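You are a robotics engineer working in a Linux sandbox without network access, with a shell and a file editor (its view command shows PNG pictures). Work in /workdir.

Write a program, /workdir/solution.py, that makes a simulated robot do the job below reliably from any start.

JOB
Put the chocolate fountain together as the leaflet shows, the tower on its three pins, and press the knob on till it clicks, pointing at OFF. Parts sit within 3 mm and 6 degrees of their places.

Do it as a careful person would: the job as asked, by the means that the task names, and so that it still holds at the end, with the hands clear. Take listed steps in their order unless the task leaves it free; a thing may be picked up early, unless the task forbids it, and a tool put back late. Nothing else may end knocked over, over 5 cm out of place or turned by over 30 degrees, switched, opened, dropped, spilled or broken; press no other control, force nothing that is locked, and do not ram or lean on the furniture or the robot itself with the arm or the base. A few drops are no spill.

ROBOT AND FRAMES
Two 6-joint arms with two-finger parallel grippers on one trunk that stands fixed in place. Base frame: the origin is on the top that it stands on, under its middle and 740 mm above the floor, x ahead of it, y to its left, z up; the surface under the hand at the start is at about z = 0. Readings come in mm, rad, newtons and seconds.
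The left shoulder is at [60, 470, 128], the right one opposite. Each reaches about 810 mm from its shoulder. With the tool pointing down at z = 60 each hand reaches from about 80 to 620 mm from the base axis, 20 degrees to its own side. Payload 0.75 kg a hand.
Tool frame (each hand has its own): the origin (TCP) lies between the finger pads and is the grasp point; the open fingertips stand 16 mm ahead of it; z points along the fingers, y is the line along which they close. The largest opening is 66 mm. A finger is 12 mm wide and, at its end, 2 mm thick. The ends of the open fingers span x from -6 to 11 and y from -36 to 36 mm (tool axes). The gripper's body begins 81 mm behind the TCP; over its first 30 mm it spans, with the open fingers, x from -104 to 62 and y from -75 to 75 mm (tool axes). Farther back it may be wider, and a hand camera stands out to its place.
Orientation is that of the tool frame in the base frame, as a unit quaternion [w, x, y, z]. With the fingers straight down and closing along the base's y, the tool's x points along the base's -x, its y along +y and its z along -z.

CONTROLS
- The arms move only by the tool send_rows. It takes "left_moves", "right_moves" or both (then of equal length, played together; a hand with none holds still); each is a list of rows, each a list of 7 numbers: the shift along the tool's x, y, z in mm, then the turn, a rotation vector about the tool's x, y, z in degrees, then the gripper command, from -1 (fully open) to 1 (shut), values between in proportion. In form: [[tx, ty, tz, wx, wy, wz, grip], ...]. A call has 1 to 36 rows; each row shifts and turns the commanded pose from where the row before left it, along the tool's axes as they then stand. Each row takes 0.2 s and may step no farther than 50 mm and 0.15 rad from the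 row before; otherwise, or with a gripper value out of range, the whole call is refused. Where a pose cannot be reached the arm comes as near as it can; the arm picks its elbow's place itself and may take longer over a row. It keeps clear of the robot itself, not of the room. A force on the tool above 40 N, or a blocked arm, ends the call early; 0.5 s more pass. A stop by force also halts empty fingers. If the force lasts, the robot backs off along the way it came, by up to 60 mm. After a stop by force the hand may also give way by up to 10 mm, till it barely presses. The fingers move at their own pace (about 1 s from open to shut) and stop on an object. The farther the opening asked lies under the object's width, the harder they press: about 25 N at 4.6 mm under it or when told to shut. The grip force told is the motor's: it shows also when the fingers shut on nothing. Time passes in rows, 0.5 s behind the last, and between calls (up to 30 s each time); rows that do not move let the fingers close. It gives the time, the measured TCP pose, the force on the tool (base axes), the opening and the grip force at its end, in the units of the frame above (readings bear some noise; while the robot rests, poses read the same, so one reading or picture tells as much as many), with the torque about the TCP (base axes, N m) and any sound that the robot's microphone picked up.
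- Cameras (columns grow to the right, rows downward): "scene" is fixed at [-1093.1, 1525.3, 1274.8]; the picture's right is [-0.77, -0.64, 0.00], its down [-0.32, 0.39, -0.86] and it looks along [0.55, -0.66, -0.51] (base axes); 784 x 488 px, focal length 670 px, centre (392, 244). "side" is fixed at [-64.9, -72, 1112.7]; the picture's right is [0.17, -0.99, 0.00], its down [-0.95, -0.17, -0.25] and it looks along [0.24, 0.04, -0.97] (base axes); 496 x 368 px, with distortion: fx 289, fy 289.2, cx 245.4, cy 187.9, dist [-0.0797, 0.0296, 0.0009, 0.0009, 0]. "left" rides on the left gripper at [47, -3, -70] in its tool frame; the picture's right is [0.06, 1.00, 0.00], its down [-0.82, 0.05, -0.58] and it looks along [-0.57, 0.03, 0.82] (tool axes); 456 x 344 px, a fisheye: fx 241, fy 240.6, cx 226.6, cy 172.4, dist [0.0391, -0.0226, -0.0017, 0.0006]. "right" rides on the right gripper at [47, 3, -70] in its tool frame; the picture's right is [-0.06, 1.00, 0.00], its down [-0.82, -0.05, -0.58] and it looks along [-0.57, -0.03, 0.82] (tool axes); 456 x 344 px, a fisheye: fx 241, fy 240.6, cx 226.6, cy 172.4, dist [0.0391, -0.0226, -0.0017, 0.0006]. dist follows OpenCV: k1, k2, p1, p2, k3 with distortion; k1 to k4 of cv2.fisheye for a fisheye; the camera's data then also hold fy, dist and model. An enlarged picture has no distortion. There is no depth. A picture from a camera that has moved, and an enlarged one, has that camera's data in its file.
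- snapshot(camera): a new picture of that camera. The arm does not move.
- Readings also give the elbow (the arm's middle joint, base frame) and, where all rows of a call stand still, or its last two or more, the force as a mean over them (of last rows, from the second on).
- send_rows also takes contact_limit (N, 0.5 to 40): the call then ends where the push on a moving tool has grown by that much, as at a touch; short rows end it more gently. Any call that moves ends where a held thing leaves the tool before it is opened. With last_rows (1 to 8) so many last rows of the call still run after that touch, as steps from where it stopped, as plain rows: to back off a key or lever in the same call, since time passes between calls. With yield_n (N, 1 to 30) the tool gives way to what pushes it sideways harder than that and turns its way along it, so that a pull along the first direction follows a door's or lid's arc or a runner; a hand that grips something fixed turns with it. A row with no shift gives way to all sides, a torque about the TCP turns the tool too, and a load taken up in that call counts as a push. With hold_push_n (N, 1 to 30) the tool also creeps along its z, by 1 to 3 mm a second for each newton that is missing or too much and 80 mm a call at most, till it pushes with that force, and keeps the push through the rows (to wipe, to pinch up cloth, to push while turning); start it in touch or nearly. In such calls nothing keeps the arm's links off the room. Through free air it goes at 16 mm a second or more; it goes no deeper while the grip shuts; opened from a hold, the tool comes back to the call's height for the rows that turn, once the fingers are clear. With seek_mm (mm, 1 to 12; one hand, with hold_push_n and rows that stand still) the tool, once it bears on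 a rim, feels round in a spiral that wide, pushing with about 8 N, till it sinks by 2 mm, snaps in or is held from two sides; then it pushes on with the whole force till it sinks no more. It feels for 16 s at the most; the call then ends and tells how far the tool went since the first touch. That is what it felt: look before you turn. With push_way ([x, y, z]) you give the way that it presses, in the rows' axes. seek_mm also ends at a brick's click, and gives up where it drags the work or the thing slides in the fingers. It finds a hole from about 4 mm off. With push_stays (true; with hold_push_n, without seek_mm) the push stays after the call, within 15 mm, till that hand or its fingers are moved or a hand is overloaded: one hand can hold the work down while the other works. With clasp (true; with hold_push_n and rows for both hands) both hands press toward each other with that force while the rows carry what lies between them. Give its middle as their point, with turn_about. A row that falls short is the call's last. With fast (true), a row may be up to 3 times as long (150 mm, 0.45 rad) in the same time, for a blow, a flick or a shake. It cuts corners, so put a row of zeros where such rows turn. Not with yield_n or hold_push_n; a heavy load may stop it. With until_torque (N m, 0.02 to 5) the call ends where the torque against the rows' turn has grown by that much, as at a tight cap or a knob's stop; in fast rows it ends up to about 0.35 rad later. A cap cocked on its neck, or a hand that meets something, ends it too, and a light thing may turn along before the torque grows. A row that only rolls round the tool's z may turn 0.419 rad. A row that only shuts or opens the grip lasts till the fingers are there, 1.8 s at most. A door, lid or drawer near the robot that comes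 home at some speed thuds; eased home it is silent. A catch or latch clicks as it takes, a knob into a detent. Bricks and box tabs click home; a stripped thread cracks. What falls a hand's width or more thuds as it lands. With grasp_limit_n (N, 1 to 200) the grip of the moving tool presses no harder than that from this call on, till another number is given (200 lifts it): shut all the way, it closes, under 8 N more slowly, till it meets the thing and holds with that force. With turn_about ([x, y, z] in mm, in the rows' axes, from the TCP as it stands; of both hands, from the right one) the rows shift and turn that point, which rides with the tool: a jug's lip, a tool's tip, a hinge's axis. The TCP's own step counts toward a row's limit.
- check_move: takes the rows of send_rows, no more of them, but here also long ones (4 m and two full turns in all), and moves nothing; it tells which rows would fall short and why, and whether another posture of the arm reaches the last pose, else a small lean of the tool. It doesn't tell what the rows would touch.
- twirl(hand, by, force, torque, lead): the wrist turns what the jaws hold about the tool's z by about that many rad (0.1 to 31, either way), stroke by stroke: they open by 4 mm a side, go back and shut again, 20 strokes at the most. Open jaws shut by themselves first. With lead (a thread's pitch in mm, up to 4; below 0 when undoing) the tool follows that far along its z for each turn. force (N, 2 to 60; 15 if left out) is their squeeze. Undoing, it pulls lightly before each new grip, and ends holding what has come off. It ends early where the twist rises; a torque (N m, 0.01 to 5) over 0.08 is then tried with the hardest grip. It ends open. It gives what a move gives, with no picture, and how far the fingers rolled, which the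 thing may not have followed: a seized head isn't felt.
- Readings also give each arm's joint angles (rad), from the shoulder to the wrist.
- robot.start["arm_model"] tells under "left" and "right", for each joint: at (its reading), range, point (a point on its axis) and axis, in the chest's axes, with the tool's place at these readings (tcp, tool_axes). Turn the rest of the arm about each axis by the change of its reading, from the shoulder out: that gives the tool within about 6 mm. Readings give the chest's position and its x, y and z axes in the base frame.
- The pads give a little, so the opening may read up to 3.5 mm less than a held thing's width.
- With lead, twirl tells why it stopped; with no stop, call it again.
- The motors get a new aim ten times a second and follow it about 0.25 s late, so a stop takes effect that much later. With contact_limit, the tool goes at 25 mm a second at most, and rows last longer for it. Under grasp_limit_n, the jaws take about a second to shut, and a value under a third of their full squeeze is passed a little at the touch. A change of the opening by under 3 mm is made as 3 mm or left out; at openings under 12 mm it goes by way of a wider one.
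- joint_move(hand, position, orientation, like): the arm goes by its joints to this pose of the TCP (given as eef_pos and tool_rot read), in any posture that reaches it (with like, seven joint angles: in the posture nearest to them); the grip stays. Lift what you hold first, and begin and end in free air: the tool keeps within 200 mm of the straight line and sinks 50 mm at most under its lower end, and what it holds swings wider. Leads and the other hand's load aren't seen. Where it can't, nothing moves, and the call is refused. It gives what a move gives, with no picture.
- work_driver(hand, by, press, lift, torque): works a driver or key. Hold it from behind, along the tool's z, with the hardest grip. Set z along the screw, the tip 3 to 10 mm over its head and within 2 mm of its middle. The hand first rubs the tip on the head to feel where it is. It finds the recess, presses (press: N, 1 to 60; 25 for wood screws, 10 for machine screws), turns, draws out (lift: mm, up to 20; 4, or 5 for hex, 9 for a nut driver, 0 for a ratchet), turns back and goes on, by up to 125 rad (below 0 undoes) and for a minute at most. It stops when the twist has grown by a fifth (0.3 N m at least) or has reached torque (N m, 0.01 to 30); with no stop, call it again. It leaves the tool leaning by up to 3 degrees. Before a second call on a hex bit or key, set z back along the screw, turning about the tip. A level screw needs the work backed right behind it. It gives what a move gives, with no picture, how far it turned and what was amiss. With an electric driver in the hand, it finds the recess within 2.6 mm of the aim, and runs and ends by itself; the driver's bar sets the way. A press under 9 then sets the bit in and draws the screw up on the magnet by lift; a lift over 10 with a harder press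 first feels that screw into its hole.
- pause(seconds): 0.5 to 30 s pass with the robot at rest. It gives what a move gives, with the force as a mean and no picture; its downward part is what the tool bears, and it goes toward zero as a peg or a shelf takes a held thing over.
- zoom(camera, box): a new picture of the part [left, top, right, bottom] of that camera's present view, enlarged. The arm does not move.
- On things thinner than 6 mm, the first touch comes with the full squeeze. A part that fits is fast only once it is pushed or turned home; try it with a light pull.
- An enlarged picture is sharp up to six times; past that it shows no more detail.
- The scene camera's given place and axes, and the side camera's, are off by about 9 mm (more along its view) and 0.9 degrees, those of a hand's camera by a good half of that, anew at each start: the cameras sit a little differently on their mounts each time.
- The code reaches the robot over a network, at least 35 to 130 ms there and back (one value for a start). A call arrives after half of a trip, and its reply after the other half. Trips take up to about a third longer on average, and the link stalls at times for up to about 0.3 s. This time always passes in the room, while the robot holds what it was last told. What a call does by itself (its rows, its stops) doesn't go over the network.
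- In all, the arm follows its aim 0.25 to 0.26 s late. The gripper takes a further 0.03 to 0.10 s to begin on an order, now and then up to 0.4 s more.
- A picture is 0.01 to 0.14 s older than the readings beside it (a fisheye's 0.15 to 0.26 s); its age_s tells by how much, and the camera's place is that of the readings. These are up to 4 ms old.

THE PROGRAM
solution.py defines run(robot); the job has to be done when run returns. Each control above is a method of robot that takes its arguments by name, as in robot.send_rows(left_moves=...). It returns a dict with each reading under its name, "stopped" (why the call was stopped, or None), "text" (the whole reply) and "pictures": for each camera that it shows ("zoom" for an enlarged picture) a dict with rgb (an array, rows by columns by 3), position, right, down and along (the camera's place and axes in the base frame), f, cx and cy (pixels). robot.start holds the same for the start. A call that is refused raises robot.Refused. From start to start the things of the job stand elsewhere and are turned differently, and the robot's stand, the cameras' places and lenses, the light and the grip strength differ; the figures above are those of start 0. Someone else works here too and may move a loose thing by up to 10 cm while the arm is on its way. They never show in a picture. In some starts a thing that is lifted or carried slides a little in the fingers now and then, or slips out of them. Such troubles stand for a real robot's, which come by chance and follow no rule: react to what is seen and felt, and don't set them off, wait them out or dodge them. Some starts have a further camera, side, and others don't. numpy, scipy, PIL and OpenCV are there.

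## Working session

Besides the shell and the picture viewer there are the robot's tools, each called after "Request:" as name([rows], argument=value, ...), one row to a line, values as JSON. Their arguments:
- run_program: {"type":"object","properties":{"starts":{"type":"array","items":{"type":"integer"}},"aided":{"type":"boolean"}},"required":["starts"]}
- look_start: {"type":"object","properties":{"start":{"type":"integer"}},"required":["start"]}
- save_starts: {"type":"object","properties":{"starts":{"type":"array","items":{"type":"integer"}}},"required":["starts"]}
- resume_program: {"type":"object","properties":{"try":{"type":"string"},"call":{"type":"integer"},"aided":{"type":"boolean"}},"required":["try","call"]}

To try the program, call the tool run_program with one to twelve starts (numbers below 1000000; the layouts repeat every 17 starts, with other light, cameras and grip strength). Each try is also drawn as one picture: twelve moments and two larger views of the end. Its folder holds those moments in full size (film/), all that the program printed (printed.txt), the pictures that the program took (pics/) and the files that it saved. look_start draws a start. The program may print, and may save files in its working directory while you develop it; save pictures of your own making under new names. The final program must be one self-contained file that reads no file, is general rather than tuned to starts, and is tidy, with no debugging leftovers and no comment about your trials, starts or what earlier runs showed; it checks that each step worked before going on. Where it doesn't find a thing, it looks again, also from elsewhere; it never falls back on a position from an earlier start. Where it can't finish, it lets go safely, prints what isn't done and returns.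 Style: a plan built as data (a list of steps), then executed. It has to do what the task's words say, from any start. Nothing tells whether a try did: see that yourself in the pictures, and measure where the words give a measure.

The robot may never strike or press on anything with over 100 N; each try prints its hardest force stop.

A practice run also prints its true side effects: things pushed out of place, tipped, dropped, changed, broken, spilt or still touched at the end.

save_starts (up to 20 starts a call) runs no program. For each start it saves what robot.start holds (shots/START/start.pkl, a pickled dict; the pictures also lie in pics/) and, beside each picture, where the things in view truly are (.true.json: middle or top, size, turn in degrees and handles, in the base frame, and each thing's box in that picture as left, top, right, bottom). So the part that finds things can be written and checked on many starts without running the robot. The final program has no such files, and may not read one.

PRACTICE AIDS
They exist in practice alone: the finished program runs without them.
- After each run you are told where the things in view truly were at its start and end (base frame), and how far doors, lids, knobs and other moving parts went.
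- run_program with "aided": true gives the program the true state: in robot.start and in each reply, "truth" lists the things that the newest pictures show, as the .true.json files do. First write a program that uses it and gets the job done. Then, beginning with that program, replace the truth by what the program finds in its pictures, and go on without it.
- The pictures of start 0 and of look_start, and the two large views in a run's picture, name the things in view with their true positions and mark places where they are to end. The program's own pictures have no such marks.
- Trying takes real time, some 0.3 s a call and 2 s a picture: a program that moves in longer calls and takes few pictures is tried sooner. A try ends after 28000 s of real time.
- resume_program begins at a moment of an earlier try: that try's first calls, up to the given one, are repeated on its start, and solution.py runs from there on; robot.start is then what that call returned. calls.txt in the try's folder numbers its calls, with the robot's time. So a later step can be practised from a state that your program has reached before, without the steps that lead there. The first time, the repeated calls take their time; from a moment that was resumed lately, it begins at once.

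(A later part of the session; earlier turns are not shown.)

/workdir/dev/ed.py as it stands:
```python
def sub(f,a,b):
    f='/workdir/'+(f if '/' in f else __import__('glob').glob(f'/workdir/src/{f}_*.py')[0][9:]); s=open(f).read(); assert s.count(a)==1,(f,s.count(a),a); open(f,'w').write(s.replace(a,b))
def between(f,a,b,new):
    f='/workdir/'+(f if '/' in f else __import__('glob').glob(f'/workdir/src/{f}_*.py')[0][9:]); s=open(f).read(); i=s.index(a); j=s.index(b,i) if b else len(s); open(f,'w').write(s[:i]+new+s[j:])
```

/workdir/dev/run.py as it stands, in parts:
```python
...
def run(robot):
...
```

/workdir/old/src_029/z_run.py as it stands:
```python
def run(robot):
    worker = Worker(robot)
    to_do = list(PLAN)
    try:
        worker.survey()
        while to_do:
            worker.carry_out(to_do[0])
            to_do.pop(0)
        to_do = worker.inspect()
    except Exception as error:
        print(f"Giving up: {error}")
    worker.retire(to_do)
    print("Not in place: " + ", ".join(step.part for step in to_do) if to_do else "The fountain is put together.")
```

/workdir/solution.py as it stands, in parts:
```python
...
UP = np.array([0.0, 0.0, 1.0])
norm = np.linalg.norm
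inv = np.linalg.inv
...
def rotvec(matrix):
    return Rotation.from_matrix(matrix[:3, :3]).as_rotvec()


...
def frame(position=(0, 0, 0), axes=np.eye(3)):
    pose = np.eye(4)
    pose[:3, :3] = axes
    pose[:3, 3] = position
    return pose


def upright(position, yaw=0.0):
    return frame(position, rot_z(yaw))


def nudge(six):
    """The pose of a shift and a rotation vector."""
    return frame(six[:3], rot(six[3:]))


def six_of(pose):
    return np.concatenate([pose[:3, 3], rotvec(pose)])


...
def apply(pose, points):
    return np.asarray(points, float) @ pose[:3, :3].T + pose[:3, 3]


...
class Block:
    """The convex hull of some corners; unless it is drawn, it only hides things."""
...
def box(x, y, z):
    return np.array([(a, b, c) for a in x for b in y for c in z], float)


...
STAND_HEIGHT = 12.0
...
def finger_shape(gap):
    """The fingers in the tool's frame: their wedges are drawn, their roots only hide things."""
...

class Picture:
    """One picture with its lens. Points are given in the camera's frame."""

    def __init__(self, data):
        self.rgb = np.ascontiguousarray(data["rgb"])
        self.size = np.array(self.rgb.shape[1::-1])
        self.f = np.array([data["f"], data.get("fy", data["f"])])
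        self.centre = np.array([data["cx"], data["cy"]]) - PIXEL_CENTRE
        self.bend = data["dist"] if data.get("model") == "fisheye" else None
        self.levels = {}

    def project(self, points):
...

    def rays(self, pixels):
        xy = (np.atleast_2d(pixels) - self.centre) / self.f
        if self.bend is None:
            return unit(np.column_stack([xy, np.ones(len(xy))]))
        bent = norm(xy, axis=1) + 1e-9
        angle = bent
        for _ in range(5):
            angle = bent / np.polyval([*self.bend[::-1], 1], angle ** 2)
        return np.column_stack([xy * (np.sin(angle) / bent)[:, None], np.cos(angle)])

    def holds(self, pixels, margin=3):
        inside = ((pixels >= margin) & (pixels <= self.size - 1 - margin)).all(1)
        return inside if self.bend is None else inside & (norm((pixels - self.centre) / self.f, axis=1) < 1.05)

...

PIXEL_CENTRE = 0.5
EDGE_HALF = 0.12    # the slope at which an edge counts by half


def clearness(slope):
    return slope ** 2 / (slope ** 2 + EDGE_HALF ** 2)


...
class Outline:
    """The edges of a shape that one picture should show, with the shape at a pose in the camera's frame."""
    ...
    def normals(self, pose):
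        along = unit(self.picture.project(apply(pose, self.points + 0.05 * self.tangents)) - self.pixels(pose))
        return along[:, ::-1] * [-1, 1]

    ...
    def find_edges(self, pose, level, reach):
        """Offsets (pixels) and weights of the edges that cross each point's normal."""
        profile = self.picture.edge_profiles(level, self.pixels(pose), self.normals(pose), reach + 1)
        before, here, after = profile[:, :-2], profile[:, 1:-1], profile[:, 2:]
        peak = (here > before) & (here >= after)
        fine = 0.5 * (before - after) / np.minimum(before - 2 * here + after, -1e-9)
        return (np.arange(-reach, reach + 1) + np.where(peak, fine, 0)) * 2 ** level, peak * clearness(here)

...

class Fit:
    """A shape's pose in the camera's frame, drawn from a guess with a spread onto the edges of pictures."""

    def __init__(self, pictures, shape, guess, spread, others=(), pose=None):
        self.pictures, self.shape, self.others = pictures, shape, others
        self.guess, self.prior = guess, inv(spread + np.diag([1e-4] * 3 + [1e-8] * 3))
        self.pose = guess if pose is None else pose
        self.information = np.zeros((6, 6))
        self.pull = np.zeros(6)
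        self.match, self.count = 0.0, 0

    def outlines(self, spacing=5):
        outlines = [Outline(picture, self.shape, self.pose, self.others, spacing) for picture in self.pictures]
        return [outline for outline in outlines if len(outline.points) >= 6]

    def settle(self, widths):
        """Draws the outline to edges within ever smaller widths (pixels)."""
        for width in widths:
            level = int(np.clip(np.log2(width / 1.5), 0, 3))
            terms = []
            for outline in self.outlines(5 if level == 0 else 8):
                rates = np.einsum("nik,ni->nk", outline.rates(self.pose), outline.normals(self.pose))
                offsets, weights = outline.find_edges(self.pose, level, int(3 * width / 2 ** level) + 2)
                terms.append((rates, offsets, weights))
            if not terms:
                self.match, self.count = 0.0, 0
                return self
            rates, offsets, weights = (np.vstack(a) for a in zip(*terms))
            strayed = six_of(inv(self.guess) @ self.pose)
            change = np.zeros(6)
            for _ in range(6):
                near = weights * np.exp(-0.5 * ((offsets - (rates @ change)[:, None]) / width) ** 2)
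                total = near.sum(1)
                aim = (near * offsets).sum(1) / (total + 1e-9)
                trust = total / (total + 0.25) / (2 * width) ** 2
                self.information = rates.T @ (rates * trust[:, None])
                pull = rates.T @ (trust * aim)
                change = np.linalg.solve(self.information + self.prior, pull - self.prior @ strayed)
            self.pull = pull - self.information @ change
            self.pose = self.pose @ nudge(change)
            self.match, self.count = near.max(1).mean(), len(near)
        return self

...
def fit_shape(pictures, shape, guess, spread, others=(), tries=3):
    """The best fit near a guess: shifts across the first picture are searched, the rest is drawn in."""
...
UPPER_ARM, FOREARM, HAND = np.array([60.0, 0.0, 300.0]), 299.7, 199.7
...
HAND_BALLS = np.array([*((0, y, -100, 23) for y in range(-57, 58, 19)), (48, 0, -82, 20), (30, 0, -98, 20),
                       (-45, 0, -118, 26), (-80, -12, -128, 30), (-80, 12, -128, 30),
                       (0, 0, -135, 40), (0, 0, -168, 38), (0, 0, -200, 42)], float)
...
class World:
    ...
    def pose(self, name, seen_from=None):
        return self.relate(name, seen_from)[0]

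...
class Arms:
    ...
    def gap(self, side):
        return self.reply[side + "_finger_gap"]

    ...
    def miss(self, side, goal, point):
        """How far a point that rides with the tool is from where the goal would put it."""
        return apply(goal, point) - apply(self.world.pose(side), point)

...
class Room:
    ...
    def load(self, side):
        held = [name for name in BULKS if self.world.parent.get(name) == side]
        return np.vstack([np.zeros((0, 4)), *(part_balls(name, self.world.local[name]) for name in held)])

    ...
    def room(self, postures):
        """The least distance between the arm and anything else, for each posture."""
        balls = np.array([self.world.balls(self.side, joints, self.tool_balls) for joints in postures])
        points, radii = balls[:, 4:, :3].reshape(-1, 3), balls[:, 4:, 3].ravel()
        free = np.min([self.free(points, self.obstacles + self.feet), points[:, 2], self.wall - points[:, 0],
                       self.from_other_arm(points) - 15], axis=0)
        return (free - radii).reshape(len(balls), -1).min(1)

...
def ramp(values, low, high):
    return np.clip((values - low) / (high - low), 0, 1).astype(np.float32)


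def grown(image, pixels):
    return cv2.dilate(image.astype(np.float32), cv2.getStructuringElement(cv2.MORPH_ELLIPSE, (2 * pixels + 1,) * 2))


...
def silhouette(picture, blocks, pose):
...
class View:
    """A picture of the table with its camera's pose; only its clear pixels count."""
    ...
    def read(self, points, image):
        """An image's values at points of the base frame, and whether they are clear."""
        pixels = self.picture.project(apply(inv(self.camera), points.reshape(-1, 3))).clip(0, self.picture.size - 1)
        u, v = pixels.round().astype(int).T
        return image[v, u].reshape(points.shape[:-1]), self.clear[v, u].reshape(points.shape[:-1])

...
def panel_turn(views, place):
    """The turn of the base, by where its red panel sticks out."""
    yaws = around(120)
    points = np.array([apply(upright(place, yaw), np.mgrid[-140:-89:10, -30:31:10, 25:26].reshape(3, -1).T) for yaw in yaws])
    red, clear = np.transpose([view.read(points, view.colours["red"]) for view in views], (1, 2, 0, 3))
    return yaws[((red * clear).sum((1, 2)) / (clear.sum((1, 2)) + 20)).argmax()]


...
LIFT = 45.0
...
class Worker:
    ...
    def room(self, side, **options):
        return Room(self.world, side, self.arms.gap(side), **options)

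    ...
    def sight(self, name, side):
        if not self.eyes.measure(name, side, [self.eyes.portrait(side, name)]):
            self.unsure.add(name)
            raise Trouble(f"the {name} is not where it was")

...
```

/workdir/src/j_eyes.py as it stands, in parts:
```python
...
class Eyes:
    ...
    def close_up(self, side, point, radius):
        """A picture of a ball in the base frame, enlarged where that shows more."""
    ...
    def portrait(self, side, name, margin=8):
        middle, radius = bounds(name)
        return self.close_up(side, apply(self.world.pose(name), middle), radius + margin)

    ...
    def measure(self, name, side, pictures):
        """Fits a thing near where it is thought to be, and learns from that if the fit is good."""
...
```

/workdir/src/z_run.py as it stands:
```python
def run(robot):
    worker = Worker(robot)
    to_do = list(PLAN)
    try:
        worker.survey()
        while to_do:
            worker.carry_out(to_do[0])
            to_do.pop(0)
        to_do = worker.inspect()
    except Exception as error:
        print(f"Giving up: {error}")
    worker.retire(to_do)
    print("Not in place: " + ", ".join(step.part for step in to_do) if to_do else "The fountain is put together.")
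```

```bash
cd /workdir; cat src/i_spotting.py src/m_grasps.py; cat build.py dev/run.py
```

```text
# ----------------------------------------------------------------------------------------------
# Spotting things: each cell of the table is scored by how well a thing standing there fits the pictures
# ----------------------------------------------------------------------------------------------

CELL = 6.0
CELLS = np.mgrid[-100:850:CELL, -750:750:CELL, 0:1].transpose(1, 2, 3, 0)[:, :, 0]
GOOD_SCORE = 0.42

# How a standing part looks from afar: its colour, its radii at some heights, and how vague that outline is.
Look = namedtuple("Look", "colour rings blur")
LOOKS = {
    "base": Look("red", [(72, 14), (62, 57)], 7),
    "basin": Look("pale", [(54, 0), (86, 34)], 5),
    "auger": Look("pale", [(9, z) for z in range(22, 170, 18)], 8),
    "tower": Look("brown", [(40, 2), *((27 - z / 15, z) for z in range(46, 170, 15))], 7),
    "large tier": Look("pale", [(62, 0), (25, 38)], 5),
    "middle tier": Look("pale", [(50, 0), (22, 34)], 5),
    "small tier": Look("pale", [(39, 0), (19, 30)], 5),
    "crown": Look("brown", [(19, 0), (29, 28)], 5),
    "knob": Look("pale", [(15, 0), (15, 17)], 5),
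}


def ramp(values, low, high):
    return np.clip((values - low) / (high - low), 0, 1).astype(np.float32)


def grown(image, pixels):
    return cv2.dilate(image.astype(np.float32), cv2.getStructuringElement(cv2.MORPH_ELLIPSE, (2 * pixels + 1,) * 2))


def colours(rgb):
    """How much the pixels have of each colour, judged against the table's wood, which takes out light and cast."""
    logs = np.log(cv2.GaussianBlur(rgb.astype(np.float32), (0, 0), 1.0) + 8)
    red, yellow, light = logs[..., 0] - logs[..., 1], logs[..., 1] - logs[..., 2], logs[..., 0]
    woody = (red > 0.12) & (red < 0.6) & (yellow > 0.4) & (light > 4)
    wood = [np.median(a[woody]) for a in (red, yellow, light)] if woody.sum() > 500 else [0.33, 0.7, 5.0]
    red, yellow, light = red / wood[0], yellow / wood[1], light - wood[2]
    pale, body = ramp((red + 2 * yellow) / 3, 0.9, 0.1) * ramp(light, -1.2, -0.7), ramp(red - yellow, 0.5, 1.5) * ramp(light, -1.3, -0.7)
    return {"pale": pale, "red": np.maximum(body, pale * grown(body, 12)),      # the red base has a pale top
            "brown": ramp(light, -0.25, -0.9) * ramp(red, 0.3, 0.9) * ramp(yellow - red, 0.3, -0.1),
            "wood": ramp(yellow, 0.35, 0.6) * ramp(light, -1.2, -0.9) * ramp(red - yellow, 1, 0.5)}


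def silhouette(picture, blocks, pose):
    mask = np.zeros(picture.rgb.shape[:2], np.uint8)
    for block in blocks:
        corners = apply(pose, block.corners)
        if (corners[:, 2] > 1).any():
            halfway = (corners[:, None] + corners[None, ::max(1, len(corners) // 8)]).reshape(-1, 3) / 2
            pixels = picture.project(np.vstack([corners, halfway])).clip(-3000, 3000)
            cv2.fillConvexPoly(mask, cv2.convexHull(pixels.round().astype(np.int32)), 1)
    return mask


def outline(look, sights):
    """Points of a part's outline and their normals, by side (each has its opposite), line of sight and number."""
    radii, heights = np.transpose(look.rings)
    flanks = np.arange(1, len(radii) - 1)
    turns = np.concatenate([around(16)[:8], 0 * flanks])[:, None]
    across = unit(np.cross(sights, UP))[:, None]
    normals = np.cos(turns) * across + np.sin(turns) * np.cross(across, sights[:, None])
    normals = np.array([normals, -normals])
    ring = (norm(normals[..., :2], axis=-1, keepdims=True) * radii + normals[..., 2:] * heights).argmax(-1)
    ring[..., 8:] = flanks
    return unit(normals * [1, 1, 0]) * radii[ring, None] + heights[ring, None] * UP, normals


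class View:
    """A picture of the table with its camera's pose; only its clear pixels count."""

    def __init__(self, picture, camera, covered):
        self.picture, self.camera, self.colours = picture, camera, colours(picture.rgb)
        pixels = np.indices(covered.shape)[::-1].reshape(2, -1).T
        self.clear = (1 - grown(covered, 4)) * picture.holds(pixels, 1).reshape(covered.shape)

    def read(self, points, image):
        """An image's values at points of the base frame, and whether they are clear."""
        pixels = self.picture.project(apply(inv(self.camera), points.reshape(-1, 3))).clip(0, self.picture.size - 1)
        u, v = pixels.round().astype(int).T
        return image[v, u].reshape(points.shape[:-1]), self.clear[v, u].reshape(points.shape[:-1])

    def scores(self, look):
        """By cell: the contrast along the outline of a part standing there, and the weight of that finding."""
        colour, middles = self.colours[look.colour], CELLS + np.mean(look.rings, axis=0)[1] * UP
        near, shown = self.read(middles, grown(colour, 14))
        tried, scores = (near > 0.3) & (shown > 0), np.zeros_like(shown)
        edges, normals = outline(look, unit(middles[tried] - self.camera[:3, 3]))
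        inner, inner_clear = self.read(CELLS[tried][:, None] + edges - look.blur * normals, colour)
        outer, outer_clear = self.read(CELLS[tried][:, None] + edges + look.blur * normals, colour)
        seen = inner_clear * outer_clear
        contrast = np.where(seen, np.clip((inner - outer) / 0.4, -1, 1), 1)
        contrast = 0.3 * contrast + 0.7 * np.minimum(contrast, contrast[::-1])
        scores[tried] = (seen * contrast).sum((0, 2)) / (seen.sum((0, 2)) + 1e-6)
        shown[tried] = seen.mean((0, 2)) ** 2
        return scores, shown * np.minimum(1, 450 / norm(middles - self.camera[:3, 3], axis=-1)) ** 2


def spot_part(views, name, free):
    """The score and pose at the free cell on which the views agree best; each of them may be off by a few cells."""
    findings = [view.scores(LOOKS[name]) for view in views]
    agreed = free * sum(grown(scores * weight, 3) for scores, weight in findings) / sum((grown(weight, 3) for _, weight in findings), 0.3)
    near = norm(CELLS - CELLS.reshape(-1, 3)[agreed.argmax()], axis=-1) < 6 * CELL
    sharp = cv2.GaussianBlur(sum(scores.clip(0) ** 2 * weight for scores, weight in findings), (0, 0), 1.5)
    place = np.average(CELLS[near], 0, sharp[near] ** 4 + 1e-12)
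    return agreed.max(), upright(place + STAND_HEIGHT * (name == "auger") * UP, panel_turn(views, place) if name == "base" else 0)


def panel_turn(views, place):
    """The turn of the base, by where its red panel sticks out."""
    yaws = around(120)
    points = np.array([apply(upright(place, yaw), np.mgrid[-140:-89:10, -30:31:10, 25:26].reshape(3, -1).T) for yaw in yaws])
    red, clear = np.transpose([view.read(points, view.colours["red"]) for view in views], (1, 2, 0, 3))
    return yaws[((red * clear).sum((1, 2)) / (clear.sum((1, 2)) + 20)).argmax()]


def spot_leaflet(views):
    """The leaflet's foot: a pale strip of its width where no picture shows wood, with wood before and beside it."""
    wood, pale = (np.max([np.prod(view.read(CELLS, view.colours[colour]), axis=0) for view in views], axis=0) for colour in ("wood", "pale"))
    bare = wood - pale * (1 - wood)
    half = BOARD[:, 1].max()
    offsets = np.mgrid[-45:46, -45:46].transpose(1, 2, 0) * CELL
    options = []
    for yaw in rad(np.arange(-45, 46, 3)):
        x, y = (offsets @ rot_z(yaw)[:2, :2]).transpose(2, 0, 1)
        strip, within, beside = (x > 0) & (x < 40), np.abs(y) < half, (np.abs(y) > half) & (np.abs(y) < half + 30)
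        zones = [(-1, strip & within), (1, (x < 0) & (x > -30) & within), (0.5, strip & beside),
                 (-0.5, strip & within & (np.abs(y) > half - 30))]
        scores = cv2.filter2D(bare, -1, sum(weight * zone / zone.sum() for weight, zone in zones).astype(np.float32)) / 3
        options.append((scores.max(), upright(CELLS.reshape(-1, 3)[scores.argmax()], yaw)))
    return max(options, key=lambda option: option[0])


def footprint(name):
    return norm(BULKS[name][0].corners[:, :2], axis=1).max()
# ----------------------------------------------------------------------------------------------
# Choosing a hand and a grasp with which a part can be taken and also set down
# ----------------------------------------------------------------------------------------------

PAD = TIP - 4 * UP                  # the point of the tool that comes to a part's axis
LIFT = 45.0
FINGER_ALLOWANCE = 8.5              # fingers may come so much nearer to things than the rest of the arm
RELAY_COST = 5.0

# A hold: the height and width at which the pads close, how much wider they open, and the tilts of the hand
# in degrees, the best liked first. It is tried from so many sides and needs so much room.
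Hold = namedtuple("Hold", "height width margin tilts sides room", defaults=(ANY, 9.0))
HOLDS = {
    "basin": [Hold(18.5, 59.1, 7, (10, 0, 20, -10, -20))],
    "auger": [Hold(130.0, 21.0, 22, (20, 30, 10, 40, 50))],
    "tower": [Hold(152.0, 30.7, 22, (30, 40, 20, 50, 60)), Hold(119.0, 36.9, 22, (40, 50, 60))],
    "large tier": [Hold(34.5, 51.0, 15, (40, 35, 45, 50, -40, -50))],
    "middle tier": [Hold(30.5, 45.0, 20, (35, 30, 40, 45, 50, -40, -50))],
    "small tier": [Hold(26.5, 39.0, 22, (25, 15, 35, 45, 50, -30, -45))],
    "crown": [Hold(25.0, 58.0, 8, (20, 10, 30, 40, 50, -30))],
    "knob": [Hold(11.5, 28.6, 12, (25, 35, -15, 20, -25, -10, 45, -5))],
}
CRAMPED_HOLDS = {"knob": [Hold(11.5, 28.6, 5, (57, 55), 180, 4.0)]}     # from the side, under the basin's rim

Grasp = namedtuple("Grasp", "side pose width opening room dislike")     # the pose is the tool's, in the part's frame
Move = namedtuple("Move", "cost grasp onto seat")                       # onto None is the table


def grasps(name, holds):
    """The basin is held across two of its pins, every other part across its axis."""
    for k, hold in enumerate(holds):
        if name == "basin":
            lines = [(polar(-PIN_CIRCLE / 2, pin), pin + flip) for pin in THIRDS for flip in (0, np.pi)]
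        else:
            lines = [(0 * UP, azimuth) for azimuth in around(hold.sides)]
        for (i, tilt), (middle, azimuth) in product(enumerate(hold.tilts), lines):
            axes = pointing(azimuth, rad(tilt))
            pose = frame(middle + hold.height * UP - axes @ PAD, axes)
            if min((block.distance(apply(pose, HAND_BALLS[:, :3])) - HAND_BALLS[:, 3]).min() for block in BULKS[name]) > 4:
                opening = min(FULLY_OPEN, hold.width + hold.margin)
                yield from (Grasp(side, pose, hold.width, opening, hold.room, 0.25 * i + 0.5 * k) for side in SIDES)


def behind(tool, distance=55.0):
    return shifted(tool, -distance * tool[:3, 2])


def hover(tool):
    """The pose from which the open hand comes to a part on the table."""
    return shifted(behind(tool), 25 * UP)


class Chooser:
    """Plans a part's next move: to its seat if one grasp will do, else to a spot on the table where it is taken anew."""

    def __init__(self, world, step, held):
        self.world, self.step, self.known = world, step, {}
        self.rooms = {side: Room(world, side, without=[step.part], other_postures=[HOME]) for side in SIDES}
        self.grasps = list(grasps(step.part, HOLDS[step.part]))
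        self.seats = seats(step) + [upright(step.seat, rad(yaw)) for yaw in (-1.5, 1.5, -3, 3) if held and step.clicks]
        self.goals = [world.pose(step.onto) @ seat for seat in self.seats]
        if step.part in CRAMPED_HOLDS and np.isinf(self.rates(self.goals[:1], step.height, behind)).all():
            self.grasps += [grasp for grasp in grasps(step.part, CRAMPED_HOLDS[step.part])
                            if self.rate(grasp, self.goals[0] @ grasp.pose, step.height, behind) < np.inf]
        if held:
            self.grasps.append(held._replace(pose=inv(world.local[step.part])))
            self.taking = np.append(np.full(len(self.grasps) - 1, np.inf), 0)
        else:
            self.taking = self.rates([world.pose(step.part)], *((step.height, behind) if world.parent[step.part] else (LIFT, hover)))[0]

    def rate(self, grasp, tool, rise, away):
        """The awkwardness of the postures at a grasp, away from it and up by a rise; infinite if they don't work."""
        key = (grasp.side, grasp.room, rise, *tool[:3].round(2).ravel().tolist())
            postures, cost = [], 0.0
            for each in (tool, away(tool), shifted(tool, rise / 2 * UP), shifted(tool, rise * UP)):
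                if cost < np.inf:
                    postures.append(self.world.joints_for(grasp.side, each))
                    cost = max(cost, strain(postures[-1]))
            if cost < np.inf:
                room = self.rooms[grasp.side]
                room.tool_balls = np.vstack([HAND_BALLS, finger_balls(grasp.opening) - [0, 0, 0, FINGER_ALLOWANCE]])
                spare = room.room(postures).min() - grasp.room
                cost += 3 * np.exp(-spare / 6) if spare > 0 else np.inf
            self.known[key] = cost + grasp.dislike / 2

    def rates(self, poses, rise, away, among=None):
        """A table of ratings, by the part's pose and the grasp."""
        return np.array([[self.rate(grasp, pose @ grasp.pose, rise, away) if among is None or among[k] else np.inf
                          for k, grasp in enumerate(self.grasps)] for pose in poses])

    def best(self, costs, onto, places):
        place, grasp = np.unravel_index(costs.argmin(), costs.shape)
        return Move(costs.min(), self.grasps[grasp], onto, places[place])

    def spots(self, sides):
        """Free spots on the table, first those that these hands reach with ease."""
        points = np.mgrid[120:560:35, -330:500:35, 0:1].reshape(3, -1).T.astype(float)
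        room = self.rooms["left"]
        free = np.min([room.free(points + height * UP, room.obstacles + room.feet) for height in (10, 40, 80, 130)], axis=0)
        free -= footprint(self.step.part)
        start = self.world.pose(self.step.part)[:3, 3]

        def effort(side, point):
            outward = heading(point - self.world.local[side + " shoulder"][:3, 3])
            return min(strain(self.world.joints_for(side, frame(point + 30 * UP, pointing(outward, rad(tilt))))) + tilt / 40
                       for tilt in (0, 20, 40))

        costs = [sum(min((effort(side, point) for side in group), default=0) for group in sides) + 4 * np.exp(-each / 50)
                 + 0.003 * norm(point - start) if each > 30 else np.inf for point, each in zip(points, free)]
        chosen = []
        for k in np.argsort(costs):
            if costs[k] < np.inf and all(norm(points[k] - other) > 60 for other in chosen):
                chosen.append(points[k])
                yield points[k]

    def set_aside(self):
        """The move that stands the part on the table."""
        for spot in islice(self.spots([{self.grasps[-1].side}]), 10):
            stands = [upright(spot, yaw) for yaw in around(ANY)]
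            move = self.best(self.rates(stands, LIFT, hover, np.isfinite(self.taking)), None, stands)
            if move.cost < np.inf:
                return move
        raise Trouble(f"there is no room for the {self.step.part}")

    def choose(self, by_table=False):
        step, start = self.step, self.world.pose(self.step.part)
        askew = np.array([[40 * abs(wrap(yaw_of(seat), 2 * np.pi / step.turns))] for seat in self.seats])
        turning = np.array([[0.05 * abs(wrap(yaw_of(inv(start) @ goal)))] for goal in self.goals])
        setting = self.rates(self.goals, step.height, behind) + askew
        best = self.best(self.taking + setting + turning + (np.inf if by_table else 0), step.onto, self.seats)
        setting = setting.min(0)
        ends = [np.isfinite(self.taking), np.isfinite(setting)]
        floor = self.taking.min() + setting.min() + RELAY_COST * (4 if step.part == "auger" else 1)
        for spot in islice(self.spots([{self.grasps[k].side for k in np.flatnonzero(end)} for end in ends]), 6):
            if best.cost < floor + 3 or floor == np.inf:
                break
            stands = [upright(spot, yaw) for yaw in around(ANY)]
            standing = self.rates(stands, LIFT, hover, ends[0] | ends[1])
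            onward = (standing + setting).min(1, keepdims=True) + floor - self.taking.min() - setting.min()
            best = min(best, self.best(self.taking + standing + onward, None, stands), key=lambda move: move.cost)
        if best.cost == np.inf:
            raise Trouble(f"no hand can bring the {step.part} to its place")
        return best
"""python build.py [last=8] [state file to resume from]   |   python build.py final"""
import glob,sys,re,pickle
parts=[open(f).read().strip('\n') for f in sorted(glob.glob('/workdir/src/[a-y]_*.py'))]
a=sys.argv[1:]
if a[:1]==['final']:
    text='\n\n\n'.join(parts+[open('/workdir/src/z_run.py').read().strip('\n')])+'\n'
    text=re.sub(r'^ *log\(.*\n','',text,flags=re.M)
else:
    res=a[1] if len(a)>1 else None
    if res: res='/workdir/'+res; print('resume at call',pickle.load(open(res,'rb'))['n'])
    text='\n\n\n'.join(parts+[f'LAST={int(a[0]) if a else 8}; RESUME={res!r}',open('/workdir/dev/run.py').read(),open('/workdir/dev/over.py').read()])
open('/workdir/solution.py','w').write(text)
import pickle,time,base64,traceback,os
np.set_printoptions(precision=2,suppress=True,linewidth=200)
class Counting:
    def __init__(s,robot,n=0): s.robot,s.n,s.start,s.Refused,s.t=robot,n,robot.start,robot.Refused,0
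    def __getattr__(s,k):
        def f(**a):
            r=getattr(s.robot,k)(**a); s.n+=1; s.t=r.get('time_s',s.t)
            extra={x:y for x,y in r.items() if not x.startswith(("left_","right_","chest")) and "allow a turn" not in x and x not in('text','pictures','time_s','stops so far') and not x.startswith('stopped in') and y}
            tr=extra.pop('truth',None)
            if extra: log('REPLY',k,extra)
            if tr and DEV.get('part'):
                for t in (tr['things'] if isinstance(tr,dict) else tr):
                    if DEV['part'].split()[0] in t['name'] and 'stand' not in t['name']: log('TRUE',t['name'],t['centre'],t['yaw'])
            if k in('send_rows','joint_move') and DEV.get('trace'): log('POSE',k,r[DEV['trace']+'_eef_pos'],round(np.degrees(heading(read_pose(r,DEV['trace'])[:3,1])),1),r[DEV['trace']+'_ft_force'],r[DEV['trace']+'_finger_gap'])
            return r
        return f
DEV=dict(robot=None,k=0)
def keep(name,x):
    with open(name,'ab') as f: pickle.dump(x,f)
def log(*a,fit=None,data=None):
    if data is not None: return keep('moves.pkl',dict(data,n=DEV['robot'].n))
    line=' '.join(f'{x:.2f}' if isinstance(x,(float,np.floating)) else str(x) for x in a)
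    if fit is not None and DEV.get('draw',True) and DEV.get('surveyed'):
        DEV['k']+=1; pic=fit.pictures[0]; im=pic.rgb.copy()
        for pose,col in ((fit.guess,(0,120,255)),(fit.pose,(0,255,0))):
            o=Outline(pic,fit.shape,pose,fit.others,6)
            for u,v in o.pixels(pose): cv2.circle(im,(int(round(u*8)),int(round(v*8))),4,col,-1,cv2.LINE_AA,3)
        cv2.putText(im,f"{DEV['k']} {a[1]} {fit.match:.2f}",(3,14),0,0.45,(0,255,255),1,cv2.LINE_AA)
        key=lambda sh: next((n for n in SHAPES if SHAPES[n][0] is sh[0]),None) or (2*(sh[0].corners[:,1].min()+0.2),len(sh))
        keep('fits.pkl',dict(k=DEV['k'],name=a[1],kind=a[0],side=a[2] if a[0]=='measure' else None,jpg=cv2.imencode('.jpg',pic.rgb,[cv2.IMWRITE_JPEG_QUALITY,97])[1],f=pic.f,centre=pic.centre,bend=pic.bend,pose=fit.pose,guess=fit.guess,prior=fit.prior,match=fit.match,others=[(key(sh),P) for sh,P in fit.others]))
        os.makedirs('fits',exist_ok=True); cv2.imwrite(f"fits/{DEV['k']:03d}.jpg",im[:,:,::-1]); line+=f" #{DEV['k']}"
    if a[0]=='measure' and a[3] and a[6]<12: line='. '+line
    with open('log.txt','a') as f: f.write(f"{DEV['robot'].n} {line}\n")
def dump(w,k):
    a=dict(w.arms.__dict__); [a.pop(x) for x in('robot','world')]; a['reply']={x:y for x,y in a['reply'].items() if x!='pictures'}
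    e={x:y for x,y in w.eyes.__dict__.items() if x not in('robot','world','arms','lens')}
    lens={s:{x:y for x,y in p.__dict__.items() if x not in('rgb','levels')} for s,p in w.eyes.lens.items()}
    o={x:y for x,y in w.__dict__.items() if x not in('robot','world','arms','eyes')}; o['grasp']=None
    pickle.dump(dict(n=w.robot.n,k=k,world=w.world.__dict__,arms=a,eyes=e,lens=lens,own=o),open(f'state{k}.pkl','wb'))
    log('STATE',k,'t',w.robot.t,'cpu',time.process_time())
def restore(robot,st):
    def new(c,d): o=c.__new__(c); o.__dict__.update(d); return o
    W=new(World,st['world']); A=new(Arms,dict(st['arms'],robot=robot,world=W))
    E=new(Eyes,dict(st['eyes'],robot=robot,world=W,arms=A,lens={s:new(Picture,d) for s,d in st['lens'].items()}))
    return new(Worker,dict(st['own'],robot=robot,world=W,arms=A,eyes=E))
def scene(w,point,half):
    if 'scene' not in DEV: DEV['scene']=w.robot.snapshot(camera='scene')['pictures']['scene']
    p=DEV['scene']; d=point-p['position']; u=p['cx']+p['f']*(d@p['right'])/(d@p['along']); v=p['cy']+p['f']*(d@p['down'])/(d@p['along'])
    return w.robot.zoom(camera='scene',box=[int(u-half),int(v-half),int(u+half),int(v+half)])['pictures']['zoom']['rgb']
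def run(robot):
    st=pickle.load(open(RESUME,'rb')) if RESUME else None
    R=DEV['robot']=Counting(robot,st['n'] if st else 0)
    w=None; todo=PLAN
    try:
        if st: w=restore(R,st)
        else: w=Worker(R); w.survey()
        DEV['surveyed']=True
        for k in range(min(st['k'],7) if st else 0,LAST):
            todo=PLAN[k:]; DEV['part']=PLAN[k].part; dump(w,k); w.carry_out(PLAN[k]); log('RESULT',PLAN[k].part,*w.off_seat(PLAN[k]))
        dump(w,LAST)
        todo=w.inspect() if LAST==8 else []
    except Exception:
        log(traceback.format_exc()); print(traceback.format_exc().splitlines()[-1][:200])
    if w: w.retire(todo)
    if todo: print('NOT DONE',[s.part for s in todo])
```

```bash
cd /workdir; cp -r src old/src_031; python build.py final; wc -l solution.py; python - <<'E'
import ast,re,collections
src=open('solution.py').read(); t=ast.parse(src)
names=collections.Counter(re.findall(r'[A-Za-z_]\w*',src))
for n in ast.walk(t):
    if isinstance(n,(ast.FunctionDef,ast.ClassDef)) and names[n.name]<2: print('unused def',n.name)
    if isinstance(n,ast.Name) and isinstance(n.ctx,ast.Store) and names[n.id]<2: print('unused name',n.id,n.lineno)
    if isinstance(n,ast.Attribute) and isinstance(n.ctx,ast.Store) and names[n.attr]<2: print('unused attr',n.attr,n.lineno)
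for f in ast.walk(t):
    if isinstance(f,ast.FunctionDef):
        st={n.id for n in ast.walk(f) if isinstance(n,ast.Name) and isinstance(n.ctx,ast.Store)}|{a.arg for a in f.args.args}
        ld={n.id for n in ast.walk(f) if isinstance(n,ast.Name) and isinstance(n.ctx,ast.Load)}
        if st-ld-{'_','self'}: print('unused local',f.name,st-ld-{'_','self'})
for n in ast.walk(t):
    if isinstance(n,(ast.Import,ast.ImportFrom)):
        for a in n.names:
            if names[(a.asname or a.name)]<2: print('unused import',a.name)
L=[len(l) for l in src.splitlines()]
print([(k,sum(l>k for l in L)) for k in (120,125,130,135,140)])
E
grep -n "log\b\|log(" solution.py | head; awk 'length>130{print FILENAME":"FNR": "length}' src/*.py | grep -v xx | wc -l
```

```text
1943 solution.py
unused def rays
unused local hides {'eye'}
[(120, 50), (125, 26), (130, 13), (135, 7), (140, 1)]
1106:    logs = np.log(cv2.GaussianBlur(rgb.astype(np.float32), (0, 0), 1.0) + 8)
18
```

```bash
cd /workdir; grep -n "pictures\|\[picture\]\|\[shot.picture\]" src/*.py dev/run.py | grep -v '\["pictures"\]' | cut -c1-190; cat dev/ed.py; awk 'length>128 && $0 !~ /^ *log\(/ {print FILENAME":"FNR": "$0}' src/*.py
```

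```text
src/d_pictures.py:135:    """A shape's pose in the camera's frame, drawn from a guess with a spread onto the edges of pictures."""
src/d_pictures.py:137:    def __init__(self, pictures, shape, guess, spread, others=(), pose=None):
src/d_pictures.py:138:        self.pictures, self.shape, self.others = pictures, shape, others
src/d_pictures.py:146:        outlines = [Outline(picture, self.shape, self.pose, self.others, spacing) for picture in self.pictures]
src/d_pictures.py:182:def fit_shape(pictures, shape, guess, spread, others=(), tries=3):
src/d_pictures.py:184:    best = Fit(pictures, shape, guess, spread, others)
src/d_pictures.py:185:    outline = Outline(pictures[0], shape, guess, others, 6)
src/d_pictures.py:203:        fits.append(Fit(pictures, shape, guess, spread, others, pose @ nudge(gain @ missing)).settle(widths))
src/i_spotting.py:2:# Spotting things: each cell of the table is scored by how well a thing standing there fits the pictures
src/j_eyes.py:73:    def fit(self, name, side, pictures):
src/j_eyes.py:75:        return fit_shape(pictures, self.shape(name), self.world.pose(name, camera),
src/j_eyes.py:78:    def measure(self, name, side, pictures):
src/j_eyes.py:80:        fit = self.fit(name, side, pictures)
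src/j_eyes.py:90:        calm, spread = self.fit(name, side, [picture]), self.world.spread.copy()
src/j_eyes.py:93:        slid = self.fit(name, side, [picture])
src/j_eyes.py:100:        return self.measure(name, side, [picture])
src/j_eyes.py:108:            options.append((self.fit(name, side, [picture]).match - 0.05 * norm(swing), self.world.local[name]))
src/j_eyes.py:120:                if self.track(each, side, picture) if self.world.parent[each] == side else self.measure(each, side, [picture]):
src/j_eyes.py:128:        pictures = [self.portrait(side, name, 15)]
src/j_eyes.py:130:            placed = name == "auger" or self.measure(name, side, pictures)
src/j_eyes.py:134:        return self.measure(name, side, pictures)
src/j_eyes.py:146:            fits.append(fit_shape([picture], marks, pose @ upright(0 * UP, yaw), turn @ doubt @ turn.T, screens, 2))
src/j_eyes.py:164:        fit = max((fit_shape([shot.picture], finger_shape(self.arms.gap(shot.side)), guess @ nudge([0, 0, depth, 0, 0, 0]), spread)
src/j_eyes.py:188:        """Goes through earlier pictures with the arms as they were then."""
src/j_eyes.py:196:        """Looks for a thing anywhere on the table in some pictures; tells whether it was found."""
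src/j_eyes.py:208:                self.measure(name, shot.side, [shot.picture])
src/n_worker.py:334:                    self.eyes.measure(name, side, [picture])
dev/run.py:8:            extra={x:y for x,y in r.items() if not x.startswith(("left_","right_","chest")) and "allow a turn" not in x and x not in('text','pictures','time_s','stops so far') a
dev/run.py:24:        DEV['k']+=1; pic=fit.pictures[0]; im=pic.rgb.copy()
dev/run.py:35:    a=dict(w.arms.__dict__); [a.pop(x) for x in('robot','world')]; a['reply']={x:y for x,y in a['reply'].items() if x!='pictures'}
dev/run.py:47:    if 'scene' not in DEV: DEV['scene']=w.robot.snapshot(camera='scene')['pictures']['scene']
dev/run.py:49:    return w.robot.zoom(camera='scene',box=[int(u-half),int(v-half),int(u+half),int(v+half)])['pictures']['zoom']['rgb']
def sub(f,a,b):
    f='/workdir/'+(f if '/' in f else __import__('glob').glob(f'/workdir/src/{f}_*.py')[0][9:]); s=open(f).read(); assert s.count(a)==1,(f,s.count(a),a); open(f,'w').write(s.replace(a,b))
def between(f,a,b,new):
    f='/workdir/'+(f if '/' in f else __import__('glob').glob(f'/workdir/src/{f}_*.py')[0][9:]); s=open(f).read(); i=s.index(a); j=s.index(b,i) if b else len(s); open(f,'w').write(s[:i]+new+s[j:])
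src/b_shapes.py:153:         turns = (p[..., 2] - self.top) / self.pitch - (np.unwrap(np.arctan2(p[..., 1], p[..., 0])) - self.end_angle) / (2 * np.pi)
src/c_parts.py:81: HAND_SHAPE = [Block(box((-25, 25), (-78, 78), (-125, -76)), drawn=False), Block(box((-40, 66), (-25, 25), (-240, -66)), drawn=False)]
src/e_arm.py:36:     shoulder = np.arctan2(UPPER_ARM[2], UPPER_ARM[0]) - rise - np.arccos((upper ** 2 + far ** 2 - FOREARM ** 2) / (2 * upper * far))
src/e_arm.py:58:     return np.inf if room.min() < 0 else np.exp(-room / 0.15).sum() + 0.1 * joints[3] ** 2 + 0.05 * joints[5] ** 2 + 4 * (joints[4] < 0)
src/g_motion.py:124:             if norm(self.miss(side, goal, point) * [1, 1, 0.4]) < within and norm(rotvec(inv(goal) @ self.world.pose(side))) < 0.015:
src/h_planning.py:24:         other_balls = np.vstack([HAND_BALLS, [(0, y, z, r) for y in (-35, 35) for z, r in ((0, 22), (-50, 35))], self.load(other)[::3]])
src/h_planning.py:67:         detours = np.random.default_rng(0).normal([0, -0.45, 0, 0, 0, 0], [0.35, 0.25, 0.3, 0.3, 0.3, 0.3], (30, 6)) + (start + goal) / 2
src/i_spotting.py:39:     pale, body = ramp((red + 2 * yellow) / 3, 0.9, 0.1) * ramp(light, -1.2, -0.7), ramp(red - yellow, 0.5, 1.5) * ramp(light, -1.3, -0.7)
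src/i_spotting.py:102:     agreed = free * sum(grown(scores * weight, 3) for scores, weight in findings) / sum((grown(weight, 3) for _, weight in findings), 0.3)
src/i_spotting.py:106:     return agreed.max(), upright(place + STAND_HEIGHT * (name == "auger") * UP, panel_turn(views, place) if name == "base" else 0)
src/i_spotting.py:119:     wood, pale = (np.max([np.prod(view.read(CELLS, view.colours[colour]), axis=0) for view in views], axis=0) for colour in ("wood", "pale"))
src/j_eyes.py:141:         picture = self.portrait(side, name, 15) if name == "auger" else self.close_up(side, apply(self.world.pose(name), 10 * UP), 45)
src/j_eyes.py:164:         fit = max((fit_shape([shot.picture], finger_shape(self.arms.gap(shot.side)), guess @ nudge([0, 0, depth, 0, 0, 0]), spread)
src/j_eyes.py:177:         return View(shot.picture, self.world.pose(camera), np.any([silhouette(shot.picture, *cover) for cover in covers], axis=0))
src/m_grasps.py:69:             self.taking = self.rates([world.pose(step.part)], *((step.height, behind) if world.parent[step.part] else (LIFT, hover)))[0]
src/n_worker.py:5: SURVEY = {"right": [(260, -90), (400, -130), (260, -320), (100, -200)], "left": [(380, 150), (480, 330), (280, 420), (150, 220)]}
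src/n_worker.py:6: FAR_PLACES = {"right": [(520, -250), (400, -500), (100, -520), (-50, -200)], "left": [(600, 200), (600, 520), (350, 620), (20, 200)]}
```

```bash
cd /workdir/dev && python - <<'E'
from ed import *
# one picture to a fit
between('d','    def rays(self','    def holds','')
sub('d','''PIXEL_CENTRE = 0.5
EDGE_HALF = 0.12    # the slope at which an edge counts by half


''','')
sub('d','''-----


class Picture:''','''-----

PIXEL_CENTRE = 0.5
EDGE_HALF = 0.12    # the slope at which an edge counts by half


class Picture:''')
between('d','class Fit:','            strayed = six_of(inv(self.guess) @ self.pose)\n            change','''class Fit:
    """A shape's pose in the camera's frame, drawn from a guess with a spread onto the edges of a picture."""

    def __init__(self, picture, shape, guess, spread, others=(), pose=None):
        self.picture, self.shape, self.others = picture, shape, others
        self.guess, self.prior = guess, inv(spread + np.diag([1e-4] * 3 + [1e-8] * 3))
        self.pose = guess if pose is None else pose
        self.information = np.zeros((6, 6))
        self.pull = np.zeros(6)
        self.match, self.count = 0.0, 0

    def settle(self, widths):
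        """Draws the outline to edges within ever smaller widths (pixels)."""
        for width in widths:
            level = int(np.clip(np.log2(width / 1.5), 0, 3))
            outline = Outline(self.picture, self.shape, self.pose, self.others, 5 if level == 0 else 8)
            if len(outline.points) < 6:
                self.match, self.count = 0.0, 0
                return self
            rates = np.einsum("nik,ni->nk", outline.rates(self.pose), outline.normals(self.pose))
            offsets, weights = outline.find_edges(self.pose, level, int(3 * width / 2 ** level) + 2)
''')
sub('d','''def fit_shape(pictures, shape, guess, spread, others=(), tries=3):
    """The best fit near a guess: shifts across the first picture are searched, the rest is drawn in."""
    best = Fit(pictures, shape, guess, spread, others)
    outline = Outline(pictures[0], shape, guess, others, 6)
    if len(outline.points) < 6:
        return best
''','''def fit_shape(picture, shape, guess, spread, others=(), tries=3):
    """The best fit near a guess: shifts across the picture are searched, the rest is drawn in."""
    outline = Outline(picture, shape, guess, others, 6)
    if len(outline.points) < 6:
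        return Fit(picture, shape, guess, spread, others)
''')
sub('d','fits.append(Fit(pictures,','fits.append(Fit(picture,')
import re
f='/workdir/src/j_eyes.py'; s=open(f).read()
s=s.replace('side, pictures)','side, picture)').replace('fit_shape(pictures,','fit_shape(picture,').replace('[picture]','picture').replace('[shot.picture]','shot.picture').replace('pictures = [self.portrait(side, name, 15)]','picture = self.portrait(side, name, 15)')
open(f,'w').write(s)
sub('n','self.eyes.measure(name, side, [picture])','self.eyes.measure(name, side, picture)')
sub('n','[self.eyes.portrait(side, name)]','self.eyes.portrait(side, name)')
sub('dev/run.py','pic=fit.pictures[0]','pic=fit.picture')
# long lines
sub('b','''        turns = (p[..., 2] - self.top) / self.pitch - (np.unwrap(np.arctan2(p[..., 1], p[..., 0])) - self.end_angle) / (2 * np.pi)
''','''        angles = np.unwrap(np.arctan2(p[..., 1], p[..., 0])) - self.end_angle
        turns = (p[..., 2] - self.top) / self.pitch - angles / (2 * np.pi)
''')
sub('c','''frame


HAND_SHAPE = [Block(box((-25, 25), (-78, 78), (-125, -76)), drawn=False), Block''','''frame
HAND_SHAPE = [Block(box((-25, 25), (-78, 78), (-125, -76)), drawn=False),
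              Block''')
sub('e','''    shoulder = np.arctan2(UPPER_ARM[2], UPPER_ARM[0]) - rise - np.arccos((upper ** 2 + far ** 2 - FOREARM ** 2) / (2 * upper * far))
''','''    elbow_rise = rise + np.arccos((upper ** 2 + far ** 2 - FOREARM ** 2) / (2 * upper * far))
    shoulder = np.arctan2(UPPER_ARM[2], UPPER_ARM[0]) - elbow_rise
''')
sub('e','''    return np.inf if room.min() < 0 else np.exp(''','''    if room.min() < 0:
        return np.inf
    return np.exp(''')
sub('g','''            if norm(self.miss(side, goal, point) * [1, 1, 0.4]) < within and norm(rotvec(inv(goal) @ self.world.pose(side))) < 0.015:
''','''            askew = norm(rotvec(inv(goal) @ self.world.pose(side)))
            if norm(self.miss(side, goal, point) * [1, 1, 0.4]) < within and askew < 0.015:
''')
sub('h','''        other_balls = np.vstack([HAND_BALLS, [(0, y, z, r) for y in (-35, 35) for z, r in ((0, 22), (-50, 35))], self.load(other)[::3]])
''','''        other_fingers = [(0, y, z, r) for y in (-35, 35) for z, r in ((0, 22), (-50, 35))]
        other_balls = np.vstack([HAND_BALLS, other_fingers, self.load(other)[::3]])
''')
sub('h','''        detours = np.random.default_rng(0).normal([0, -0.45, 0, 0, 0, 0], [0.35, 0.25, 0.3, 0.3, 0.3, 0.3], (30, 6)) + (start + goal) / 2
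''','''        midway = (start + goal) / 2 - [0, 0.45, 0, 0, 0, 0]
        detours = np.random.default_rng(0).normal(midway, [0.35, 0.25, 0.3, 0.3, 0.3, 0.3], (30, 6))
''')
sub('i','''    pale, body = ramp((red + 2 * yellow) / 3, 0.9, 0.1) * ramp(light, -1.2, -0.7), ramp(''','''    pale = ramp((red + 2 * yellow) / 3, 0.9, 0.1) * ramp(light, -1.2, -0.7)
    body = ramp(''')
sub('i','''    agreed = free * sum(grown(scores * weight, 3) for scores, weight in findings) / sum((grown(weight, 3) for _, weight in findings), 0.3)
''','''    weights = 0.3 + sum(grown(weight, 3) for _, weight in findings)
    agreed = free * sum(grown(scores * weight, 3) for scores, weight in findings) / weights
''')
sub('i','''    return agreed.max(), upright(place + STAND_HEIGHT * (name == "auger") * UP, panel_turn(views, place) if name == "base" else 0)
''','''    yaw = panel_turn(views, place) if name == "base" else 0
    return agreed.max(), upright(place + STAND_HEIGHT * (name == "auger") * UP, yaw)
''')
sub('i','''axis=0) for colour in ("wood", "pale"))''','''axis=0)
                  for colour in ("wood", "pale"))''')
sub('j','''        picture = self.portrait(side, name, 15) if name == "auger" else self.close_up(side, apply(self.world.pose(name), 10 * UP), 45)
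''','''        foot = apply(self.world.pose(name), 10 * UP)
        picture = self.portrait(side, name, 15) if name == "auger" else self.close_up(side, foot, 45)
''')
sub('j','''        fit = max((fit_shape(shot.picture, finger_shape(self.arms.gap(shot.side)), guess @ nudge([0, 0, depth, 0, 0, 0]), spread)
                   for depth in range(-9, 10, 3)), key=lambda fit: fit.match)
''','''        fingers = finger_shape(self.arms.gap(shot.side))
        fit = max((fit_shape(shot.picture, fingers, guess @ frame(depth * UP), spread) for depth in range(-9, 10, 3)),
                  key=lambda fit: fit.match)
''')
sub('j','''        return View(shot.picture, self.world.pose(camera), np.any([silhouette(shot.picture, *cover) for cover in covers], axis=0))
''','''        covered = np.any([silhouette(shot.picture, *cover) for cover in covers], axis=0)
        return View(shot.picture, self.world.pose(camera), covered)
''')
sub('m','''            self.taking = self.rates([world.pose(step.part)], *((step.height, behind) if world.parent[step.part] else (LIFT, hover)))[0]
''','''            rise, away = (step.height, behind) if world.parent[step.part] else (LIFT, hover)
            self.taking = self.rates([world.pose(step.part)], rise, away)[0]
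''')
sub('n','''(100, -200)], "left"''','''(100, -200)],
          "left"''')
sub('n','''(-50, -200)], "left"''','''(-50, -200)],
              "left"''')
E
cd ..; grep -n "pictures" src/j_eyes.py | cut -c1-150; python build.py final; python -c "import ast;ast.parse(open('/workdir/solution.py').read())"; awk 'length>125' solution.py | wc -l; cat dev/bench.py | head -40
```

```text
28:        self.lens = {side: Picture(robot.start["pictures"][side]) for side in SIDES}
38:        return Shot(side, dict(self.world.joints), Picture(self.robot.snapshot(camera=side)["pictures"][side]))
48:        return Picture(reply["pictures"]["zoom"])
191:        """Goes through earlier pictures with the arms as they were then."""
199:        """Looks for a thing anywhere on the table in some pictures; tells whether it was found."""
8
from common2 import *
import os
def surveys(pattern='0[1-9]*'):
    for d in sorted(glob.glob(f'/workdir/runs/{pattern}_start*')):
        if int(os.path.basename(d)[:3])<14 or os.path.basename(d)[:3] in ('023','026','027'): continue
        fs=[f for f in sorted(glob.glob(d+'/pics/*.png')) if f.endswith(('left.png','right.png')) and '/000_' not in f][:10]
        if [f[-9:-4] for f in fs]==['right']*5+['_left']*5: yield d,fs
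def setup(d,fs):
    s=int(d.split('start')[1]); T=truth(s); T['leaflet']=T['leaflet']@frame((-96.5,0,0))
    T={n:T[NM.get(n,n)] for n in BULKS}
    R=Mock(s%17); W=World(); A=Arms(R,W); E=Eyes(R,W,A); shots=[]
    joints=dict(W.joints)
    for f in fs:
        side='left' if 'left' in f else 'right'; p=loadpic(f)
        if side=='left': joints['right']=HOME
        joints[side]=solve_joints(inv(A.shoulder[side])@campose(p)@inv(W.local[side+' camera']))
        shots.append(Shot(side,dict(joints),Picture(p)))
    for sh in E.in_each([shots[4],shots[9]]): E.find_fingers(sh)
    return W,E,shots[:4]+shots[5:9],T
if __name__=='__main__':
    seen=set(); LOG=[]; G['log']=lambda *a,**k: LOG.append(a); sp=G['spot_part']; EX={}
    def spy(views,name,free):
        sc,pose=sp(views,name,free); EX[name]=(sc,sp(views,name,free&(norm(CELLS-pose[:3,3]*[1,1,0],axis=-1)>60))[0],norm((pose-T[name])[:2,3]),np.degrees(wrap(yaw_of(pose)-yaw_of(T[name])))); return sc,pose
    G['spot_part']=spy
    for d,fs in surveys(os.environ.get('R','0[1-9]*')):
        s=int(d.split('start')[1])
        if s in seen or (len(sys.argv)>1 and str(s) not in sys.argv): continue
        seen.add(s); t=time.time(); W,E,shots,T=setup(d,fs); LOG.clear()
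        for n in SURVEY_ORDER: E.spot(shots,n)
        ls=[l[2] for l in LOG if l[0]=='spot' and l[1]=='leaflet'][0]
        print(s,s%17,' '.join(f"{n[:3]} {EX[n][0]*100:.0f}/{EX[n][1]*100:.0f} {EX[n][2]:.0f}>"+(f"{norm((W.pose(n)-T[n])[:2,3]):.0f}" if n in W.slot else 'MISSING') for n in LOOKS),f"yaw {EX['base'][3]:.0f} leaf {ls*100:.0f} {norm((W.pose('leaflet')-T['leaflet'])[:2,3]):.0f}",flush=True)
```

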